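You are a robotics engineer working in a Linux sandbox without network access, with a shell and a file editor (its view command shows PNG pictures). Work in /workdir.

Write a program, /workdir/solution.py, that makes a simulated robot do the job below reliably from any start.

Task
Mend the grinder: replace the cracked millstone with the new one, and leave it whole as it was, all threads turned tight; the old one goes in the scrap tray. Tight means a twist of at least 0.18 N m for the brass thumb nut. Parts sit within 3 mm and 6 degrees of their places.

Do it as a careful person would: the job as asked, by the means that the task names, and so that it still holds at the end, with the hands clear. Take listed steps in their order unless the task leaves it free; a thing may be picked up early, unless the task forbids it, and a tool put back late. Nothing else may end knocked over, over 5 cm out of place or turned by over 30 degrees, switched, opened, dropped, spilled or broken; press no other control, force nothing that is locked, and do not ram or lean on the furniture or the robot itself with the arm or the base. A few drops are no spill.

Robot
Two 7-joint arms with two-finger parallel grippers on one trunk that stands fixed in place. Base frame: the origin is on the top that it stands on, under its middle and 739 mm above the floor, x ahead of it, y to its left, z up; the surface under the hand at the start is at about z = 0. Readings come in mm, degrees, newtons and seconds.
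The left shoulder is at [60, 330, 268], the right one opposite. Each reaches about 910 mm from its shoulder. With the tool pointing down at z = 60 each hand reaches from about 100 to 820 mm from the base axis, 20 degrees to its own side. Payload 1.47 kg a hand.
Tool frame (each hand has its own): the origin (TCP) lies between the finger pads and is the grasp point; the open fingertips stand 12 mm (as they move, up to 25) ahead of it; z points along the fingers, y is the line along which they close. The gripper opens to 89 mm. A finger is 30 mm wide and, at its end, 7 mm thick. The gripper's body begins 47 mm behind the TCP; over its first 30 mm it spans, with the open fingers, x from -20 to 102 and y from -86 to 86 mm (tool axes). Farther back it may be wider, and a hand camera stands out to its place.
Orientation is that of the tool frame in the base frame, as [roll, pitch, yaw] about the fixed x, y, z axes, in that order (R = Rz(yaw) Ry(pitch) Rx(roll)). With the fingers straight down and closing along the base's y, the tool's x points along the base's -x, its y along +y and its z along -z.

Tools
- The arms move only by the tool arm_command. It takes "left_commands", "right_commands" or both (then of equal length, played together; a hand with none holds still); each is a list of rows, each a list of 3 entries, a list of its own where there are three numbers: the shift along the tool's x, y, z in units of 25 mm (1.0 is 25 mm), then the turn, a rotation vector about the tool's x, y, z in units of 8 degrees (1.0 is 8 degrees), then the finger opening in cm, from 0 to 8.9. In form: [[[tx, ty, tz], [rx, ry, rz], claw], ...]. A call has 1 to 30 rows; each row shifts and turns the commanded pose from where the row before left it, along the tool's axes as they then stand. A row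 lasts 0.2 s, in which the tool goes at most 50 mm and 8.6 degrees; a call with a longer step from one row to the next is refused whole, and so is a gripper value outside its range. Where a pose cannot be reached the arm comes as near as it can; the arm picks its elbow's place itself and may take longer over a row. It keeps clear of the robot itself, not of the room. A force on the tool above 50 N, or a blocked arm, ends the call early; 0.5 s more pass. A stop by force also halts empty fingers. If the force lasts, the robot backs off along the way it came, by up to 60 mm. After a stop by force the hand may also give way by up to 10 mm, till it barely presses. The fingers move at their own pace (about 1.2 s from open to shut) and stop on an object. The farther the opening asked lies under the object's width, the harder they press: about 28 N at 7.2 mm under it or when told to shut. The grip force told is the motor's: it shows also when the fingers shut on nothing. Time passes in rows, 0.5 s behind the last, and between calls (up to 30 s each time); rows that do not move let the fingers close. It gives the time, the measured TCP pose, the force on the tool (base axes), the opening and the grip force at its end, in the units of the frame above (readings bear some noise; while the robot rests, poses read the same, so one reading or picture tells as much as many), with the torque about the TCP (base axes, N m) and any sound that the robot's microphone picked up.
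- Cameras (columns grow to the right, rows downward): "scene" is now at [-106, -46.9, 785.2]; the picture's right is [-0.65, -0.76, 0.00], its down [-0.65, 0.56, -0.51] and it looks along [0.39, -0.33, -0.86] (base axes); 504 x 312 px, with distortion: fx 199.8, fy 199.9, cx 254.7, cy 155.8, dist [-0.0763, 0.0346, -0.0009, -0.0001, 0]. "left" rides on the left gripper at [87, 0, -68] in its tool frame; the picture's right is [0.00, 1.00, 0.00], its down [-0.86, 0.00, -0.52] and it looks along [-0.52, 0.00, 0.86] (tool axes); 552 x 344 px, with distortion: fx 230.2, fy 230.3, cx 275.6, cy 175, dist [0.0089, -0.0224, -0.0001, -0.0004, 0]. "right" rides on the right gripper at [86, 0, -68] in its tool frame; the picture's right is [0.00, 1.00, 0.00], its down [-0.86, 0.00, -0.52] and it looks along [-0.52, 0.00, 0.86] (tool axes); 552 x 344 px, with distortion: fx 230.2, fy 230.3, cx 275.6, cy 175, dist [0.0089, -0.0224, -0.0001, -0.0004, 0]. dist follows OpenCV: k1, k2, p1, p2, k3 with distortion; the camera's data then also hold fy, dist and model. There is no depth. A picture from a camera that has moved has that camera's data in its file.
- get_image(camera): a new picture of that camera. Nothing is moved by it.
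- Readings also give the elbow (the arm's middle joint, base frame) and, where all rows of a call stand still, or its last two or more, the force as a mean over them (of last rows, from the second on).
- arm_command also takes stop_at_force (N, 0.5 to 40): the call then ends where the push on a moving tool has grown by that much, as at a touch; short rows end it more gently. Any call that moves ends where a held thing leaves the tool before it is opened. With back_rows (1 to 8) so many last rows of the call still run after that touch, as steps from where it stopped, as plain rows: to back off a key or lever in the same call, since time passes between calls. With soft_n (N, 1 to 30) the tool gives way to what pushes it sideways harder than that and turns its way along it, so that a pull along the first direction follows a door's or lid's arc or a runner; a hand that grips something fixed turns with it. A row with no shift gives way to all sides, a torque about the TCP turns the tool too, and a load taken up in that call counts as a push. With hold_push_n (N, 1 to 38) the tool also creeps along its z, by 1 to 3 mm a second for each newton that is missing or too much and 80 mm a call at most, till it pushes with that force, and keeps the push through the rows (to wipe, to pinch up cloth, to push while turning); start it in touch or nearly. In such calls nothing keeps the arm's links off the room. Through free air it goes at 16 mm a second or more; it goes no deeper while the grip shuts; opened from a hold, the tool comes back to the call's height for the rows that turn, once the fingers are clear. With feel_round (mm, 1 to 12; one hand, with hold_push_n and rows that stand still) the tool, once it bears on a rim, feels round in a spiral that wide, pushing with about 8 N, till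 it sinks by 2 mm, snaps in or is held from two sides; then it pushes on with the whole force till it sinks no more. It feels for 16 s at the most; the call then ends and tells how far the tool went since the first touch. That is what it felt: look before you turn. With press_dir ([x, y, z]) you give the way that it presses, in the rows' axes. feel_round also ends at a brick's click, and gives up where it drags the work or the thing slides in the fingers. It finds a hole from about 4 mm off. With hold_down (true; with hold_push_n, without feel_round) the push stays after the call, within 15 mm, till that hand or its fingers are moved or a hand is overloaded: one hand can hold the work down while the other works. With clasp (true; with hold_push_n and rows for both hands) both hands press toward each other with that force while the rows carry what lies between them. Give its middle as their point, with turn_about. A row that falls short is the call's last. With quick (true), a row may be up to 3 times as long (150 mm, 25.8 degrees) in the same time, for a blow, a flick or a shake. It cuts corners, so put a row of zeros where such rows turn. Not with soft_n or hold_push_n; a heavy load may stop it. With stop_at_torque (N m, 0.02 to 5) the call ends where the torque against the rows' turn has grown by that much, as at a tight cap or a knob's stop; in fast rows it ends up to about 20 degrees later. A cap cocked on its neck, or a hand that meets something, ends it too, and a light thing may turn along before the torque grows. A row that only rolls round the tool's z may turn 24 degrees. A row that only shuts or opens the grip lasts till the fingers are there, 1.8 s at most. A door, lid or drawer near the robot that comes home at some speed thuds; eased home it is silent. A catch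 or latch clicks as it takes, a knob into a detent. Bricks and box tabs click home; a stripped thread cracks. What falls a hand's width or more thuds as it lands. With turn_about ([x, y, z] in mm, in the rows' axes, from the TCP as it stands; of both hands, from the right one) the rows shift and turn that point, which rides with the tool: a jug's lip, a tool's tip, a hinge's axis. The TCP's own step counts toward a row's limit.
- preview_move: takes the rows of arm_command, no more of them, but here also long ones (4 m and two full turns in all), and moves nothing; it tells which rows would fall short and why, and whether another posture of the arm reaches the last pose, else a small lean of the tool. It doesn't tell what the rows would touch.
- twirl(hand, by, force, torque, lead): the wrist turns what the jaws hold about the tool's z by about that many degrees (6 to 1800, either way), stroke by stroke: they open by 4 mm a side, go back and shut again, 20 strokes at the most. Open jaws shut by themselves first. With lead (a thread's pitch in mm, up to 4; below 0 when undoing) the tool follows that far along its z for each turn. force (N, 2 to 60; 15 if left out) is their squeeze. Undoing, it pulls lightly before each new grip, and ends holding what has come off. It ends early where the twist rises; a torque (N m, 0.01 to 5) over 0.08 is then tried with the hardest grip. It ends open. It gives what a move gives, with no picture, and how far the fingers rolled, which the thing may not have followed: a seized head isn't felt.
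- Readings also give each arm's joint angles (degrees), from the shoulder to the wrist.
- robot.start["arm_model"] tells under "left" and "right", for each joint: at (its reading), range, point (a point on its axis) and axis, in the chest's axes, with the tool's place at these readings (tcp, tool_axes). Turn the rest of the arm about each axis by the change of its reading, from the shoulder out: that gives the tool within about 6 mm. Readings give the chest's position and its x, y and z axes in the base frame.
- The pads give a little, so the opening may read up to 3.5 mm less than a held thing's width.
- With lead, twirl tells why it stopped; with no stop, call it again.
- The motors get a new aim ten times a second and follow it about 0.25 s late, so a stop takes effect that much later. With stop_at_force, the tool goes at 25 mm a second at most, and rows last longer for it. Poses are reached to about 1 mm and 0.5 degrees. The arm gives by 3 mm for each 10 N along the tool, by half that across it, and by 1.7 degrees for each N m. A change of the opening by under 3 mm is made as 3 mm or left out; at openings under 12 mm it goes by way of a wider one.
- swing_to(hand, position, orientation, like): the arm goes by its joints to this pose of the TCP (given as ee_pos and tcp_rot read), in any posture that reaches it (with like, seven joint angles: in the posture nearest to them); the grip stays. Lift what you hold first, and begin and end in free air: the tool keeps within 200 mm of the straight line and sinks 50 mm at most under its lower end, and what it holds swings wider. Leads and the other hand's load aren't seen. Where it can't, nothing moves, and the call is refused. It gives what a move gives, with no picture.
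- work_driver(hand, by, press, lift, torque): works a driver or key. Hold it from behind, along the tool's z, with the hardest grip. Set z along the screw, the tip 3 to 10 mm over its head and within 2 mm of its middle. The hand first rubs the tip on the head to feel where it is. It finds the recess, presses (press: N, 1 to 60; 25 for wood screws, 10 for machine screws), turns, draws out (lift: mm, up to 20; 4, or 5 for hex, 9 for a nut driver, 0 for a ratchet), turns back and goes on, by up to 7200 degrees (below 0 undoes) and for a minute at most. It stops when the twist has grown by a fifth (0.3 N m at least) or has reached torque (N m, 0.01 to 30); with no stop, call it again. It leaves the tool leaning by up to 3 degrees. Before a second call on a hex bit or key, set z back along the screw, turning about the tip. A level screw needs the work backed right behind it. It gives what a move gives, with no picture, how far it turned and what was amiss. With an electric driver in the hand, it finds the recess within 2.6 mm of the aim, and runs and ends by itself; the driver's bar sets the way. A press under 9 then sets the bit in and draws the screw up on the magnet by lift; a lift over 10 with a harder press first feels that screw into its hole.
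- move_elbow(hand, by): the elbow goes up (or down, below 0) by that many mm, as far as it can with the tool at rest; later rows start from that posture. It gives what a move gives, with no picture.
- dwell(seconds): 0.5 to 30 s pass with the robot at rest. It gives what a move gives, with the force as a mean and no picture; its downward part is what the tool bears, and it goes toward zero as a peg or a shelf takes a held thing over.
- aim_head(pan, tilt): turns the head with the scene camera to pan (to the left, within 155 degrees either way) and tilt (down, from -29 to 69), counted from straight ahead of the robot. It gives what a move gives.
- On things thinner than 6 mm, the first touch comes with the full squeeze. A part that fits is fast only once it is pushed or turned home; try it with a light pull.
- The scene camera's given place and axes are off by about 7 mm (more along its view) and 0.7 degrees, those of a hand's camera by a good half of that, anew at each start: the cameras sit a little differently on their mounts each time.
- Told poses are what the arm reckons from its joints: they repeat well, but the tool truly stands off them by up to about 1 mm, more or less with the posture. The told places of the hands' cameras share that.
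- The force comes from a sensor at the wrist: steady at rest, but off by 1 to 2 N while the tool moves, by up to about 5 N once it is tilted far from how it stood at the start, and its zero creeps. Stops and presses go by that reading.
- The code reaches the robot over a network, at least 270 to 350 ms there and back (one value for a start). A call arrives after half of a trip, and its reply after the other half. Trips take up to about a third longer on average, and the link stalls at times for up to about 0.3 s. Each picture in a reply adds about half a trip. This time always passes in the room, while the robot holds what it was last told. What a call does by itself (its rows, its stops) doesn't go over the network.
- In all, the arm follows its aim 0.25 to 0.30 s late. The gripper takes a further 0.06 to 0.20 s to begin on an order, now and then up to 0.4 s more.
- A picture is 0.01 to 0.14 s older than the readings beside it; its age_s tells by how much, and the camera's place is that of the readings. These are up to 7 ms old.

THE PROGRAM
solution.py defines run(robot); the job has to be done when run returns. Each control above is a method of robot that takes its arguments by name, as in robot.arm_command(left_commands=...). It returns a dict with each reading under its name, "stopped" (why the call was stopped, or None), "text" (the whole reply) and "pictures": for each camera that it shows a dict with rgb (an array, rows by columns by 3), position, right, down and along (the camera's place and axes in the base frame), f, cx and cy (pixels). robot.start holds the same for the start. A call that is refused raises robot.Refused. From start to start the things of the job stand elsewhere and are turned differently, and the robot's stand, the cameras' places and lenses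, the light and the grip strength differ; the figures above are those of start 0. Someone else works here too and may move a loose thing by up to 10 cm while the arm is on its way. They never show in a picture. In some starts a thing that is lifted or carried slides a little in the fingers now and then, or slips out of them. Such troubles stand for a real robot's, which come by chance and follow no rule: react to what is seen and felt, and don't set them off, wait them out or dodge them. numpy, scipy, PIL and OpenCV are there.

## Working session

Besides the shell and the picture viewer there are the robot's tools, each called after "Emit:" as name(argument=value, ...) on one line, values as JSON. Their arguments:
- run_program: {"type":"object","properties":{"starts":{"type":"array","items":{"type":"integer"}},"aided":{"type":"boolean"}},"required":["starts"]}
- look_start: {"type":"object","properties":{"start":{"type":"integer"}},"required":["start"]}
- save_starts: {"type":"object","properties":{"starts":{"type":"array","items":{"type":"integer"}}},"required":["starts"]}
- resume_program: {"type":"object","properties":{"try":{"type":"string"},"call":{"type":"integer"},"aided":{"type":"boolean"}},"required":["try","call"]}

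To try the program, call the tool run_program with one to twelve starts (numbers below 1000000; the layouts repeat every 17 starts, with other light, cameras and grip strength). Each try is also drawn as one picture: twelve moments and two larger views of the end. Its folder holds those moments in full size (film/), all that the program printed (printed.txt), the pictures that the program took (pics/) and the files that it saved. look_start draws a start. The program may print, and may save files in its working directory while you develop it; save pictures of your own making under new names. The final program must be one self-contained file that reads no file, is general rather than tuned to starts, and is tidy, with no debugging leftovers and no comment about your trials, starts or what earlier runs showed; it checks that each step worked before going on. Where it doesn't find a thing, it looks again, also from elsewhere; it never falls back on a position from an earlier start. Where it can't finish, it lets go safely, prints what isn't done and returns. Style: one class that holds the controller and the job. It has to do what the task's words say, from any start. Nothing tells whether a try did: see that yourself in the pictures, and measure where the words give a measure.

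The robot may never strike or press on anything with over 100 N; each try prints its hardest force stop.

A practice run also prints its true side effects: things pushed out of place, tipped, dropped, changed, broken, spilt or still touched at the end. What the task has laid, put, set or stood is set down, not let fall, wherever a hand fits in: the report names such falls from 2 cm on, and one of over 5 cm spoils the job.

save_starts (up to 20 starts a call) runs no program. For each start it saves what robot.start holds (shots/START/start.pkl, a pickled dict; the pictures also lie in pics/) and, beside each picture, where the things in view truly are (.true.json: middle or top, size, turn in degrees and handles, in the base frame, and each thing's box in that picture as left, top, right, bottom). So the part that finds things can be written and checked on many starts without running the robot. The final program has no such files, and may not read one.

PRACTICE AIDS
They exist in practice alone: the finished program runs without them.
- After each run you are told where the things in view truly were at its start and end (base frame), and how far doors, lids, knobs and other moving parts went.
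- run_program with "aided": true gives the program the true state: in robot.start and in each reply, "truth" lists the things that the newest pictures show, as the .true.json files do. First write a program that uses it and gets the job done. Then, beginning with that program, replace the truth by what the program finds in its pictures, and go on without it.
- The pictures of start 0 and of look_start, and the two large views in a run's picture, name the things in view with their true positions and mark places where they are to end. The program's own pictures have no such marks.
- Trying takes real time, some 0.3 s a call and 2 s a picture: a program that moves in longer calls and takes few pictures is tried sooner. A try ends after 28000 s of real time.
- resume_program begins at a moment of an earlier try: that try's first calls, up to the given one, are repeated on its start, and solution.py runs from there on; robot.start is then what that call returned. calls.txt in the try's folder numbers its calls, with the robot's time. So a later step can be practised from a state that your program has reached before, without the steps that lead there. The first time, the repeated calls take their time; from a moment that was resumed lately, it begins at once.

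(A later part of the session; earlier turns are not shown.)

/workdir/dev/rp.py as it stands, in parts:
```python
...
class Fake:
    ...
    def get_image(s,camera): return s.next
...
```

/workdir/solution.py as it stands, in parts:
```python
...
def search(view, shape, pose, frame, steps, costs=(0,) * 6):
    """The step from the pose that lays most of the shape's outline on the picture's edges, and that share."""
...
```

View /workdir/view/b.png

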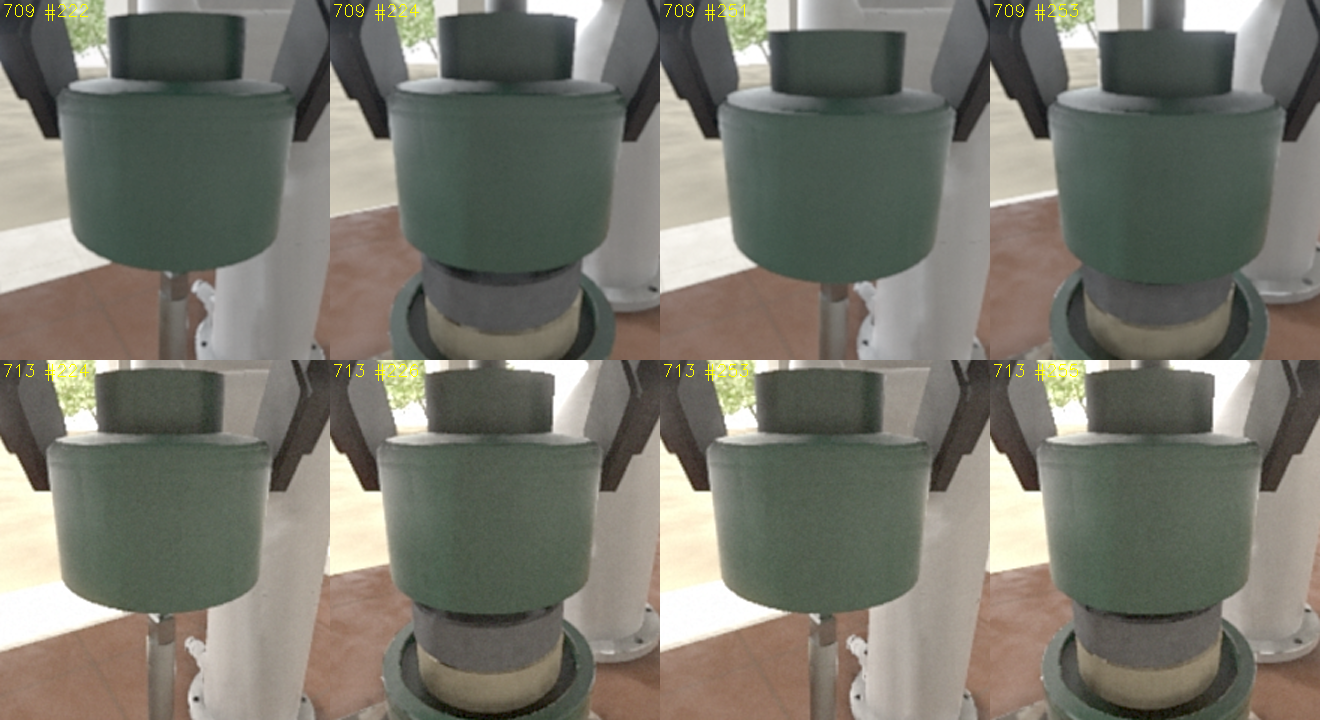

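```bash
cd /workdir && python - <<'EOF'
import ast,re,collections
src=open('solution.py').read(); t=ast.parse(src)
defs=set()
for n in t.body:
    if isinstance(n,(ast.FunctionDef,ast.ClassDef)): defs.add(n.name)
    elif isinstance(n,ast.Assign):
        for x in n.targets: defs|={y.id for y in ast.walk(x) if isinstance(y,ast.Name)}
    elif isinstance(n,(ast.Import,ast.ImportFrom)): defs|={a.asname or a.name for a in n.names}
loads=collections.Counter(n.id for n in ast.walk(t) if isinstance(n,ast.Name) and isinstance(n.ctx,ast.Load))
attrs=collections.Counter(n.attr for n in ast.walk(t) if isinstance(n,ast.Attribute) and isinstance(n.ctx,ast.Load))
print('unused globals',[d for d in defs if not loads[d] and d!='run'])
cls=[n for n in t.body if isinstance(n,ast.ClassDef)]
print('classes',[c.name for c in cls],'unused methods',[m.name for m in cls[0].body if isinstance(m,ast.FunctionDef) and not attrs[m.name] and m.name!='__init__'])
for f in ast.walk(t):
    if isinstance(f,ast.FunctionDef):
        st={n.id for n in ast.walk(f) if isinstance(n,ast.Name) and isinstance(n.ctx,ast.Store)}|{a.arg for a in f.args.args}
        ld={n.id for n in ast.walk(f) if isinstance(n,ast.Name) and isinstance(n.ctx,ast.Load)}
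        if st-ld-{'_','self'}: print('unused local',f.name,st-ld-{'_','self'})
print('max width',max(map(len,src.split('\n'))),'lines',src.count('\n'))
print([l.strip()[:110] for l in src.split('\n') if re.search(r'open\(|pickle|truth|imwrite|imread|sleep|print\(|TODO|debug|trial|practice|layout',l,re.I)])
EOF
sed -n 322,418p solution.py; md5sum solution.py bak/v3i/solution.py
```

```text
unused globals []
classes ['GrinderJob'] unused methods []
max width 120 lines 1763
['print(f"Trying again, as {trouble}.")', 'print(f"Stopped, as {error}. Not done: {\'; \'.join(self.undone())}.")']

def settled(pose, floor):
    """How a part comes to rest on the floor when it is let go: a slight tilt doesn't last."""
    return upright(np.r_[pose[0][:2], floor], heading(pose[1][:, 0])) if pose[1][2, 2] > 0.98 else pose


def carried(name, stance, before, after):
    """The stance that goes with a part after it has shifted on the table, and its bar or lying axis has turned."""
    old, new = (axes[:, 0 if name == "crank" else 2] for _, axes in (before, after))
    twist = (heading(new) - heading(old)) * (abs(old[2]) < 0.99)
    return np.r_[(after[0] + turn(twist * UP) @ (stance[:3] - before[0]))[:2], stance[2:] + [0, twist, 0]]


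def read_arm(readings, hand):
    """The arm's model in the base frame."""
    model = readings["arm_model"][hand]
    chest, axes = np.array(readings["chest position"]), np.array(readings["chest axes"])
    points, directions = np.array(model["point"]) @ axes + chest, np.array(model["axis"]) @ axes
    return SimpleNamespace(
        at=np.array(model["at"]), limits=np.transpose(model["range"]) + [[4], [-4]], points=points,
        foot=points[0] * [1, 1, 0], tcp=np.array(model["tcp"]) @ axes + chest,
        axes=directions / np.linalg.norm(directions, axis=1, keepdims=True),
        tool=Rotation.from_matrix((np.array(model["tool_axes"]) @ axes).T).as_matrix())


def to_polar(arm, stances):
    """Stances as (distance, azimuth, z, yaw from the azimuth, lean) about the arm's foot."""
    x, y, z, yaw, lean = np.moveaxis(stances - np.r_[arm.foot, 0, 0], -1, 0)
    return np.stack([np.hypot(x, y), heading((x, y)), z, wrap(yaw - heading((x, y))), lean], -1)


def from_polar(arm, polar):
    distance, azimuth, z, yaw, lean = np.moveaxis(polar, -1, 0)
    x, y, _ = np.moveaxis(arm.foot + distance[..., None] * bearing(azimuth), -1, 0)
    return np.stack([x, y, z, yaw + azimuth, lean], -1)


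def arm_frames(arm, joints):
    """The tool's place and axes, and a point and the axis of each joint, for each row of joint angles."""
    axes, shift = np.tile(LEVEL, (len(joints), 1, 1)), np.zeros((len(joints), 3))
    turns = turn(((joints - arm.at)[..., None] * arm.axes).reshape(-1, 3)).reshape(-1, 7, 3, 3)
    points, directions = [], []
    for k in range(7):
        points.append(axes @ arm.points[k] + shift)
        directions.append(axes @ arm.axes[k])
        axes = axes @ turns[:, k]
        shift = points[-1] - axes @ arm.points[k]
    return axes @ arm.tcp + shift, axes @ arm.tool, np.stack(points, 1), np.stack(directions, 1)


def postures(arm, joints, paths):
    """The joint angles along each path of stances when the arm moves least, and whether it gets there."""
    joints = np.array(np.broadcast_to(joints, (len(paths), 7)), float)
    found, reached = [], []
    for stances in np.swapaxes(paths, 0, 1):
        aims = attitudes(stances)
        for _ in range(3):
            tcp, axes, points, directions = arm_frames(arm, joints)
            twist = np.cross(axes, aims, axis=1).sum(2) / 2
            error = np.c_[(stances[:, :3] - tcp) / 300, twist]
            slopes = np.concatenate([np.cross(directions, tcp[:, None] - points) / 300, directions], -1)
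            step = slopes @ np.linalg.solve(np.swapaxes(slopes, 1, 2) @ slopes + 1e-3 * np.eye(6), error[..., None])
            joints = np.clip(joints + np.degrees(np.clip(step[..., 0], -0.3, 0.3)), *arm.limits)
        found.append(joints)
        reached.append((np.abs(error).max(1) < 0.01) & ((axes * aims).sum((1, 2)) > 2))
    return np.stack(found, 1), np.stack(reached, 1)


def natural_postures(arm, paths):
    """The joint angles along each short path of stances, coming from the arm reaching straight out at it."""
    seed = np.tile([0.0, -20, 0, 120, 0, 80, 0], (len(paths), 1))
    tcp = arm_frames(arm, seed[:1])[0][0]
    goal = to_polar(arm, paths[:, 0])
    start = goal * [0, 1, 0, 0, 0] + [apart(tcp, arm.foot), 0, tcp[2], 0, 0]
    seed[:, 0] = wrap(goal[:, 1] - heading(tcp - arm.foot)) * np.sign(arm.axes[0, 2])
    lead_in = start[:, None] + (goal - start)[:, None] * np.linspace(0, 1, 10)[:, None]
    joints, reached = postures(arm, seed, np.concatenate([from_polar(arm, lead_in), paths], 1))
    return joints[:, 10:], reached[:, 10:]


def ease(arm, joints):
    """How far the postures keep from the joints' ends and from being stretched or twisted, on the scale of a gap."""
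    travel = np.minimum(joints - arm.limits[0], arm.limits[1] - joints).min(-1)
    _, _, upper_roll, elbow, lower_roll, wrist, _ = np.moveaxis(np.abs(joints), -1, 0)
    strain = np.maximum([upper_roll - 55, 60 - elbow, lower_roll - 110, 25 - wrist], 0).sum(0)
    return np.minimum(4 * travel + 5, 40 - 1.5 * strain)


def arm_balls(arm, joints):
    """Balls (centres, radii) that cover the arm from its shoulder to its wrist."""
    _, _, points, directions = arm_frames(arm, joints.reshape(-1, 7))
    shoulder, elbow, wrist, last = points[:, 1], points[:, 3], points[:, 5], points[:, 6]
    bend = wrist + directions[:, 4] * ((elbow - wrist) * directions[:, 4]).sum(-1, keepdims=True)
    balls = [(shoulder + side * directions[:, 1], 68) for side in (-40, 40)]
    balls += [(shoulder + (elbow - shoulder) * t, 68) for t in (0.25, 0.5, 0.75, 1)]
    balls += [(bend + (wrist - bend) * t, 55) for t in (0, 0.25, 0.5, 0.75, 1)] + [(last, 50)]
    centres = np.stack([centre for centre, _ in balls], 1)
a3f0b2527bf8cd43911b2c46aab9c7d1  solution.py
a3f0b2527bf8cd43911b2c46aab9c7d1  bak/v3i/solution.py
```

Emit:
run_program(starts=[716,717,718,719,720,721,722,723,724,725,726,727])

```text
start 716: the program ran to its end; ended at 986 s after 439 calls; force stops 0; side effects: none; picture: runs/057_start716/film.png
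truly, at the start (base frame, mm): new millstone middle [276.0, -345.0, 9.0], turned -131.0 degrees; stone cover middle [166.0, -159.0, 116.0], turned -45.0 degrees; grinder hopper middle [166.0, -159.0, 163.0], turned -45.0 degrees; grinder crank middle [193.0, -186.0, 219.0], turned -45.0 degrees; brass thumb nut middle [166.0, -159.0, 219.0], turned -45.0 degrees; scrap top [357.0, -482.0, 4.0], turned -43.0 degrees; grinder leaflet middle [591.0, -289.0, 133.0], turned -41.0 degrees; scrap tray middle [357.0, -482.0, 11.0], turned -43.0 degrees
truly, at the end (base frame, mm): new millstone middle [166.0, -157.0, 94.0], turned -82.0 degrees; stone cover middle [166.0, -158.0, 116.0], turned 47.0 degrees; grinder hopper middle [166.0, -158.0, 163.0], turned -50.0 degrees; grinder crank middle [193.0, -185.0, 219.0], turned -45.0 degrees; brass thumb nut middle [166.0, -158.0, 219.0], turned 63.0 degrees; cracked millstone middle [356.0, -481.0, 13.0], turned -133.0 degrees; scrap top [357.0, -482.0, 4.0], turned -43.0 degrees
Trying again, as the nut slipped out of the fingers.
Trying again, as the nut slipped out of the fingers.
Trying again, as the runner stone isn't where it was.

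start 717: the program ran to its end; ended at 885 s after 359 calls; force stops 0; side effects: none; picture: runs/057_start717/film.png
truly, at the start (base frame, mm): new millstone middle [375.0, -282.0, 9.0], turned -149.0 degrees; stone cover middle [201.0, -194.0, 116.0], turned -45.0 degrees; grinder hopper middle [201.0, -194.0, 163.0], turned -45.0 degrees; grinder crank middle [228.0, -221.0, 219.0], turned -45.0 degrees; brass thumb nut middle [201.0, -194.0, 219.0], turned -45.0 degrees; scrap top [254.0, -442.0, 4.0], turned 174.0 degrees; grinder leaflet middle [525.0, -161.0, 133.0], turned -44.0 degrees; scrap tray middle [254.0, -442.0, 11.0], turned 174.0 degrees
truly, at the end (base frame, mm): new millstone middle [203.0, -194.0, 94.0], turned -46.0 degrees; stone cover middle [203.0, -194.0, 116.0], turned -49.0 degrees; grinder hopper middle [203.0, -194.0, 163.0], turned -48.0 degrees; grinder crank middle [228.0, -220.0, 219.0], turned -46.0 degrees; brass thumb nut middle [202.0, -194.0, 219.0], turned 51.0 degrees; cracked millstone middle [258.0, -441.0, 13.0], turned -89.0 degrees; scrap top [254.0, -442.0, 4.0], turned 174.0 degrees

start 718: the program ran to its end; ended at 841 s after 341 calls; force stops 0; side effects: none; picture: runs/057_start718/film.png
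truly, at the start (base frame, mm): new millstone middle [424.0, -214.0, 9.0], turned 140.0 degrees; grey runner stone middle [201.0, -124.0, 112.0], turned -45.0 degrees; stone cover middle [201.0, -124.0, 116.0], turned -45.0 degrees; grinder hopper middle [201.0, -124.0, 163.0], turned -45.0 degrees; grinder crank middle [228.0, -150.0, 219.0], turned -45.0 degrees; brass thumb nut middle [201.0, -124.0, 219.0], turned -45.0 degrees; scrap top [302.0, -368.0, 4.0], turned -38.0 degrees; scrap tray middle [302.0, -368.0, 11.0], turned -38.0 degrees; grinder leaflet middle [623.0, -106.0, 133.0], turned -51.0 degrees; grinder base middle [201.0, -124.0, 109.0], turned -45.0 degrees
truly, at the end (base frame, mm): new millstone middle [202.0, -123.0, 94.0], turned -135.0 degrees; stone cover middle [202.0, -123.0, 116.0], turned -42.0 degrees; grinder hopper middle [201.0, -123.0, 163.0], turned -46.0 degrees; grinder crank middle [228.0, -150.0, 219.0], turned -45.0 degrees; brass thumb nut middle [202.0, -123.0, 219.0], turned 65.0 degrees; cracked millstone middle [300.0, -368.0, 13.0], turned -111.0 degrees; scrap top [302.0, -368.0, 4.0], turned -38.0 degrees

start 719: the program ran to its end; ended at 832 s after 343 calls; force stops 0; side effects: none; picture: runs/057_start719/film.png
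truly, at the start (base frame, mm): new millstone middle [128.0, -238.0, 9.0], turned -30.0 degrees; grey runner stone middle [201.0, -124.0, 112.0], turned -45.0 degrees; stone cover middle [201.0, -124.0, 116.0], turned -45.0 degrees; grinder hopper middle [201.0, -124.0, 163.0], turned -45.0 degrees; grinder crank middle [228.0, -150.0, 219.0], turned -45.0 degrees; brass thumb nut middle [201.0, -124.0, 219.0], turned -45.0 degrees; scrap top [407.0, -432.0, 4.0], turned -53.0 degrees; scrap tray middle [407.0, -432.0, 11.0], turned -53.0 degrees
truly, at the end (base frame, mm): new millstone middle [202.0, -123.0, 94.0], turned 75.0 degrees; stone cover middle [201.0, -123.0, 116.0], turned -23.0 degrees; grinder hopper middle [201.0, -123.0, 163.0], turned -43.0 degrees; grinder crank middle [228.0, -150.0, 219.0], turned -45.0 degrees; brass thumb nut middle [202.0, -124.0, 219.0], turned 64.0 degrees; cracked millstone middle [405.0, -431.0, 13.0], turned -122.0 degrees; scrap top [407.0, -432.0, 4.0], turned -53.0 degrees
Trying again, as the cover slipped out of the fingers.

start 720: the program ran to its end; ended at 818 s after 347 calls; force stops 0; side effects: none; picture: runs/057_start720/film.png
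truly, at the start (base frame, mm): new millstone middle [275.0, -281.0, 9.0], turned -27.0 degrees; grey runner stone middle [255.0, -130.0, 112.0], turned -90.0 degrees; stone cover middle [255.0, -130.0, 116.0], turned -90.0 degrees; grinder hopper middle [255.0, -130.0, 163.0], turned -90.0 degrees; grinder crank middle [255.0, -168.0, 219.0], turned -90.0 degrees; brass thumb nut middle [255.0, -130.0, 219.0], turned -90.0 degrees; scrap top [257.0, -450.0, 4.0], turned -89.0 degrees; grinder base middle [255.0, -130.0, 109.0], turned -90.0 degrees; grinder leaflet middle [525.0, -423.0, 133.0], turned -87.0 degrees
truly, at the end (base frame, mm): new millstone middle [256.0, -132.0, 94.0], turned -21.0 degrees; stone cover middle [257.0, -132.0, 116.0], turned -90.0 degrees; grinder hopper middle [257.0, -132.0, 163.0], turned -83.0 degrees; grinder crank middle [256.0, -169.0, 219.0], turned -90.0 degrees; brass thumb nut middle [255.0, -132.0, 219.0], turned -96.0 degrees; cracked millstone middle [256.0, -450.0, 13.0], turned 175.0 degrees; scrap top [257.0, -450.0, 4.0], turned -89.0 degrees
Trying again, as the nut's thread didn't take.

start 721: the program ran to its end; ended at 840 s after 337 calls; force stops 0; side effects: none; picture: runs/057_start721/film.png
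truly, at the start (base frame, mm): new millstone middle [195.0, -338.0, 9.0], turned -61.0 degrees; stone cover middle [166.0, -159.0, 116.0], turned -45.0 degrees; grinder hopper middle [166.0, -159.0, 163.0], turned -45.0 degrees; grinder crank middle [193.0, -186.0, 219.0], turned -45.0 degrees; brass thumb nut middle [166.0, -159.0, 219.0], turned -45.0 degrees; scrap top [326.0, -490.0, 4.0], turned -29.0 degrees; grinder leaflet middle [507.0, -252.0, 133.0], turned -40.0 degrees; scrap tray middle [326.0, -490.0, 11.0], turned -29.0 degrees
truly, at the end (base frame, mm): new millstone middle [167.0, -160.0, 94.0], turned -14.0 degrees; stone cover middle [167.0, -160.0, 116.0], turned -43.0 degrees; grinder hopper middle [168.0, -160.0, 163.0], turned -45.0 degrees; grinder crank middle [193.0, -185.0, 219.0], turned -45.0 degrees; brass thumb nut middle [166.0, -159.0, 219.0], turned 66.0 degrees; cracked millstone middle [327.0, -490.0, 13.0], turned -133.0 degrees; scrap top [326.0, -490.0, 4.0], turned -29.0 degrees

start 722: the program ran to its end; ended at 955 s after 386 calls; force stops 0; side effects: none; picture: runs/057_start722/film.png
truly, at the start (base frame, mm): new millstone middle [424.0, 77.0, 9.0], turned 84.0 degrees; grey runner stone middle [265.0, 131.0, 112.0], turned 45.0 degrees; stone cover middle [265.0, 131.0, 116.0], turned 45.0 degrees; grinder hopper middle [265.0, 131.0, 163.0], turned 45.0 degrees; grinder crank middle [292.0, 157.0, 219.0], turned 45.0 degrees; brass thumb nut middle [265.0, 131.0, 219.0], turned 45.0 degrees; scrap top [528.0, 283.0, 4.0], turned 66.0 degrees; grinder leaflet middle [350.0, 543.0, 133.0], turned 60.0 degrees; grinder base middle [265.0, 131.0, 109.0], turned 45.0 degrees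; scrap tray middle [528.0, 283.0, 11.0], turned 66.0 degrees
truly, at the end (base frame, mm): grey runner stone middle [264.0, 129.0, 112.0], turned 38.0 degrees; stone cover middle [265.0, 130.0, 116.0], turned 45.0 degrees; grinder hopper middle [265.0, 129.0, 163.0], turned 62.0 degrees; grinder crank middle [291.0, 157.0, 219.0], turned 45.0 degrees; brass thumb nut middle [265.0, 131.0, 219.0], turned 124.0 degrees; cracked millstone middle [526.0, 285.0, 13.0], turned 34.0 degrees; scrap top [528.0, 283.0, 4.0], turned 66.0 degrees
Trying again, as the new millstone slipped out of the fingers.
Trying again, as the new millstone slipped out of the fingers.
Trying again, as the hopper has shifted in the fingers.

start 723: the program ran to its end; ended at 867 s after 355 calls; force stops 0; side effects: none; picture: runs/057_start723/film.png
truly, at the start (base frame, mm): new millstone middle [300.0, -195.0, 9.0], turned 137.0 degrees; grey runner stone middle [201.0, -124.0, 112.0], turned -45.0 degrees; stone cover middle [201.0, -124.0, 116.0], turned -45.0 degrees; grinder hopper middle [201.0, -124.0, 163.0], turned -45.0 degrees; grinder crank middle [228.0, -150.0, 219.0], turned -45.0 degrees; brass thumb nut middle [201.0, -124.0, 219.0], turned -45.0 degrees; scrap top [363.0, -355.0, 4.0], turned -147.0 degrees; grinder leaflet middle [576.0, -202.0, 133.0], turned -32.0 degrees; grinder base middle [201.0, -124.0, 109.0], turned -45.0 degrees; scrap tray middle [363.0, -355.0, 11.0], turned -147.0 degrees
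truly, at the end (base frame, mm): new millstone middle [202.0, -124.0, 94.0], turned 160.0 degrees; stone cover middle [201.0, -124.0, 116.0], turned -49.0 degrees; grinder hopper middle [202.0, -123.0, 163.0], turned 40.0 degrees; grinder crank middle [228.0, -150.0, 219.0], turned -45.0 degrees; brass thumb nut middle [202.0, -124.0, 219.0], turned 33.0 degrees; cracked millstone middle [361.0, -355.0, 13.0], turned -102.0 degrees; scrap top [363.0, -355.0, 4.0], turned -147.0 degrees

start 724: the program ran to its end; ended at 883 s after 351 calls; force stops 0; side effects: none; picture: runs/057_start724/film.png
truly, at the start (base frame, mm): new millstone middle [247.0, -355.0, 9.0], turned -19.0 degrees; grey runner stone middle [237.0, -159.0, 112.0], turned -45.0 degrees; stone cover middle [237.0, -159.0, 116.0], turned -45.0 degrees; grinder hopper middle [237.0, -159.0, 163.0], turned -45.0 degrees; grinder crank middle [263.0, -186.0, 219.0], turned -45.0 degrees; brass thumb nut middle [237.0, -159.0, 219.0], turned -45.0 degrees; scrap top [535.0, -384.0, 4.0], turned -43.0 degrees; grinder base middle [237.0, -159.0, 109.0], turned -45.0 degrees
truly, at the end (base frame, mm): new millstone middle [238.0, -159.0, 94.0], turned 66.0 degrees; stone cover middle [237.0, -160.0, 116.0], turned -51.0 degrees; grinder hopper middle [237.0, -160.0, 163.0], turned -44.0 degrees; grinder crank middle [263.0, -186.0, 219.0], turned -46.0 degrees; brass thumb nut middle [237.0, -159.0, 219.0], turned 73.0 degrees; cracked millstone middle [534.0, -382.0, 13.0], turned -140.0 degrees; scrap top [535.0, -384.0, 4.0], turned -43.0 degrees
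Trying again, as the new millstone slipped out of the fingers.

start 725: the program ran to its end; ended at 826 s after 345 calls; force stops 0; side effects: none; picture: runs/057_start725/film.png
truly, at the start (base frame, mm): new millstone middle [161.0, -21.0, 9.0], turned -91.0 degrees; grey runner stone middle [205.0, 120.0, 112.0], turned -90.0 degrees; stone cover middle [205.0, 120.0, 116.0], turned -90.0 degrees; grinder hopper middle [205.0, 120.0, 163.0], turned -90.0 degrees; grinder crank middle [205.0, 82.0, 219.0], turned -90.0 degrees; brass thumb nut middle [205.0, 120.0, 219.0], turned -90.0 degrees; scrap top [281.0, -206.0, 4.0], turned -94.0 degrees; grinder leaflet middle [537.0, -118.0, 133.0], turned -99.0 degrees; grinder base middle [205.0, 120.0, 109.0], turned -90.0 degrees; scrap tray middle [281.0, -206.0, 11.0], turned -94.0 degrees
truly, at the end (base frame, mm): grey runner stone middle [206.0, 119.0, 112.0], turned -40.0 degrees; stone cover middle [206.0, 119.0, 116.0], turned -46.0 degrees; grinder hopper middle [206.0, 119.0, 163.0], turned -47.0 degrees; grinder crank middle [205.0, 82.0, 219.0], turned -91.0 degrees; brass thumb nut middle [205.0, 120.0, 219.0], turned 32.0 degrees; cracked millstone middle [284.0, -205.0, 13.0], turned 81.0 degrees; scrap top [281.0, -206.0, 4.0], turned -94.0 degrees

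start 726: the program ran to its end; ended at 836 s after 342 calls; force stops 0; side effects: none; picture: runs/057_start726/film.png
truly, at the start (base frame, mm): new millstone middle [147.0, 29.0, 9.0], turned 1.0 degrees; grey runner stone middle [155.0, 170.0, 112.0], turned -90.0 degrees; stone cover middle [155.0, 170.0, 116.0], turned -90.0 degrees; grinder hopper middle [155.0, 170.0, 163.0], turned -90.0 degrees; grinder crank middle [155.0, 132.0, 219.0], turned -90.0 degrees; brass thumb nut middle [155.0, 170.0, 219.0], turned -90.0 degrees; scrap top [8.0, -147.0, 4.0], turned -108.0 degrees; grinder leaflet middle [515.0, -77.0, 133.0], turned -91.0 degrees; grinder base middle [155.0, 170.0, 109.0], turned -90.0 degrees
truly, at the end (base frame, mm): grey runner stone middle [157.0, 170.0, 112.0], turned -61.0 degrees; stone cover middle [155.0, 170.0, 116.0], turned -57.0 degrees; grinder hopper middle [157.0, 170.0, 163.0], turned -57.0 degrees; grinder crank middle [155.0, 132.0, 219.0], turned -91.0 degrees; brass thumb nut middle [155.0, 170.0, 219.0], turned 41.0 degrees; cracked millstone middle [5.0, -147.0, 13.0], turned -51.0 degrees; scrap top [8.0, -147.0, 4.0], turned -108.0 degrees

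start 727: the program ran to its end; ended at 844 s after 337 calls; force stops 0; side effects: none; picture: runs/057_start727/film.png
truly, at the start (base frame, mm): new millstone middle [267.0, -45.0, 9.0], turned -120.0 degrees; grey runner stone middle [205.0, 120.0, 112.0], turned -90.0 degrees; stone cover middle [205.0, 120.0, 116.0], turned -90.0 degrees; grinder hopper middle [205.0, 120.0, 163.0], turned -90.0 degrees; grinder crank middle [205.0, 82.0, 219.0], turned -90.0 degrees; brass thumb nut middle [205.0, 120.0, 219.0], turned -90.0 degrees; scrap top [167.0, -194.0, 4.0], turned -70.0 degrees; grinder leaflet middle [535.0, -81.0, 133.0], turned -92.0 degrees; grinder base middle [205.0, 120.0, 109.0], turned -90.0 degrees
truly, at the end (base frame, mm): grey runner stone middle [206.0, 121.0, 112.0], turned -66.0 degrees; stone cover middle [206.0, 120.0, 116.0], turned -60.0 degrees; grinder hopper middle [207.0, 120.0, 163.0], turned -59.0 degrees; grinder crank middle [205.0, 83.0, 219.0], turned -91.0 degrees; brass thumb nut middle [205.0, 120.0, 219.0], turned 42.0 degrees; cracked millstone middle [161.0, -192.0, 13.0], turned -75.0 degrees; scrap top [167.0, -194.0, 4.0], turned -70.0 degrees
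```

```bash
cd /workdir && md5sum solution.py bak/v3i/solution.py && export OMP_NUM_THREADS=1 OPENBLAS_NUM_THREADS=1 && python dev/stones.py 057 && echo "no Stopped line: $(grep -L Stopped runs/057_start*/printed.txt | wc -l)" && cat runs/05[57]_start*/printed.txt | sort | uniq -c && echo "tries with slips: $(grep -l slipped runs/05[57]_start*/printed.txt | wc -l)" && tail -14 runs/057_start720/calls.txt && cat dev/h6.py
```

```text
a3f0b2527bf8cd43911b2c46aab9c7d1  solution.py
a3f0b2527bf8cd43911b2c46aab9c7d1  bak/v3i/solution.py
no Stopped line: 12
      2 Trying again, as the cover doesn't go into its seat.
      1 Trying again, as the cover isn't where it was.
      2 Trying again, as the cover slipped out of the fingers.
      1 Trying again, as the cracked millstone slipped out of the fingers.
      1 Trying again, as the crank isn't where it was.
      1 Trying again, as the hopper has shifted in the fingers.
      3 Trying again, as the hopper slipped out of the fingers.
      1 Trying again, as the new millstone isn't where it was.
      3 Trying again, as the new millstone slipped out of the fingers.
      2 Trying again, as the nut slipped out of the fingers.
      1 Trying again, as the nut's thread didn't take.
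      1 Trying again, as the right hand touched something on its way down.
      2 Trying again, as the runner stone isn't where it was.
      2 Trying again, as the runner stone slipped out of the fingers.
      1 Trying again, as the tray has been moved.
tries with slips: 8
334 782.2 s arm_command
335 784.8 s arm_command
336 786.0 s arm_command
337 787.7 s arm_command
338 790.3 s arm_command
339 791.7 s arm_command
340 792.9 s arm_command
341 793.9 s arm_command
342 807.3 s twirl
343 808.5 s arm_command
344 811.4 s arm_command
345 811.7 s get_image
346 813.3 s arm_command
347 817.5 s arm_command


def HOOK(job, P):
    def work():
        hand = job.worker
        seated = mounting_stances("nut", job.approach()[0], job.over_grinder("nut")[0][3])
        job.reach_down(hand, seated)
        print('before', true_pose(P, 'nut'))
        for by, torque in ((30, 0.19), (30, 0.22), (30, 0.26)):
            stop = job.call("twirl", hand=hand, by=by, force=40, torque=torque, lead=1.0); job.look(hand)
            print(by, torque, stop, true_pose(P, 'nut')[1], true_pose(P, 'base')[1])
        job.set_claw(hand, 0)
        for k in range(8):
            job.rows(hand, [(0, 0, 0, 0, 0, -2)] + [(0,) * 6] * 2); t = job.state[hand + '_ft_torque'][2]; job.look(hand)
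            print('undo', round(job.stance(hand)[3], 1), t, true_pose(P, 'nut')[1], true_pose(P, 'base')[1], end=' | ')
        job.set_claw(hand, 47)
    job.work = work
```

View /workdir/view/b.png

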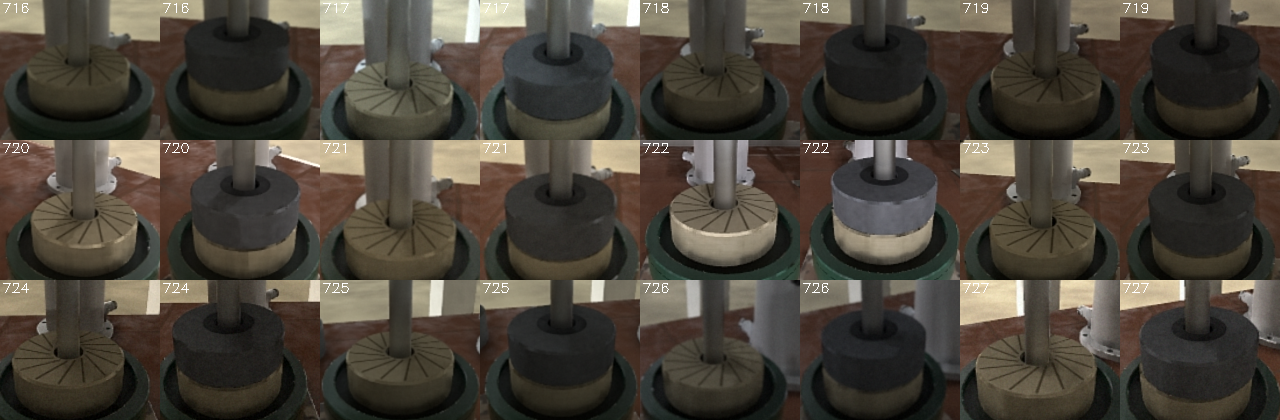

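```bash
cd /workdir && cat > solution.py <<'EOF'
def run(robot):
    s = robot.start
    hand = min(('left', 'right'), key=lambda h: s[h + '_ee_pos'][2])
    print(hand, s['stopped'])

    def yaws():
        truth = robot.get_image(camera=hand).get('truth') or []
        return [(x['name'][-5:], x['yaw']) for x in truth if 'nut' in x['name'] or 'crank' in x['name']]

    print('before', yaws())
    r = robot.twirl(hand=hand, by=30, force=40, torque=0.19, lead=1.0)
    print('0.19:', r['stopped'], yaws())
    still = [[0, 0, 0], [0, 0, 0], 0]
    r = robot.arm_command(**{hand + '_commands': [still]})
    print('shut', r[hand + '_ft_torque'][2])
    for k in range(6):
        r = robot.arm_command(**{hand + '_commands': [[[0, 0, 0], [0, 0, -0.25], 0], still, still]})
        print('undo', r[hand + '_ft_torque'][2], yaws())
    robot.arm_command(**{hand + '_commands': [[[0, 0, 0], [0, 0, 0], 4.7]]})
EOF
```

```text
(no output)
```

Emit:
resume_program(try="057_start720", call=342, aided=true)

```text
start 720: the program ran to its end; ended at 836 s after 17 calls; force stops 0; side effects: none; picture: runs/058_start720/film.png
truly, at the start (base frame, mm): new millstone middle [275.0, -281.0, 9.0], turned -27.0 degrees; grey runner stone middle [255.0, -130.0, 112.0], turned -90.0 degrees; stone cover middle [255.0, -130.0, 116.0], turned -90.0 degrees; grinder hopper middle [255.0, -130.0, 163.0], turned -90.0 degrees; grinder crank middle [255.0, -168.0, 219.0], turned -90.0 degrees; brass thumb nut middle [255.0, -130.0, 219.0], turned -90.0 degrees; scrap top [257.0, -450.0, 4.0], turned -89.0 degrees; grinder base middle [255.0, -130.0, 109.0], turned -90.0 degrees; grinder leaflet middle [525.0, -423.0, 133.0], turned -87.0 degrees
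truly, at the end (base frame, mm): new millstone middle [256.0, -132.0, 94.0], turned -21.0 degrees; grey runner stone middle [256.0, -132.0, 112.0], turned -2.0 degrees; stone cover middle [257.0, -132.0, 116.0], turned -90.0 degrees; grinder hopper middle [257.0, -132.0, 163.0], turned -83.0 degrees; grinder crank middle [256.0, -169.0, 219.0], turned -90.0 degrees; brass thumb nut middle [255.0, -132.0, 219.0], turned -86.0 degrees; cracked millstone middle [256.0, -450.0, 13.0], turned 175.0 degrees; scrap top [257.0, -450.0, 4.0], turned -89.0 degrees; grinder base middle [255.0, -132.0, 109.0], turned -90.0 degrees; scrap tray middle [257.0, -450.0, 11.0], turned -89.0 degrees; grinder leaflet middle [525.0, -423.0, 133.0], turned -87.0 degrees
right the twist at the wrist rose to the torque asked for
before [('crank', -90.0), ('b nut', -96.0)]
0.19: the twist at the wrist rose to the torque asked for [('crank', -90.0), ('b nut', -97.0)]
shut -0.01
undo -0.35 [('crank', -90.0), ('b nut', -96.0)]
undo -0.34 [('crank', -90.0), ('b nut', -94.0)]
undo -0.18 [('crank', -90.0), ('b nut', -92.0)]
undo -0.15 [('crank', -90.0), ('b nut', -90.0)]
undo -0.15 [('crank', -90.0), ('b nut', -88.0)]
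undo -0.09 [('crank', -90.0), ('b nut', -86.0)]
```

```bash
cd /workdir && cp bak/v3i/solution.py solution.py && md5sum solution.py runs/057_start720/solution.py
```

```text
a3f0b2527bf8cd43911b2c46aab9c7d1  solution.py
a3f0b2527bf8cd43911b2c46aab9c7d1  runs/057_start720/solution.py
```

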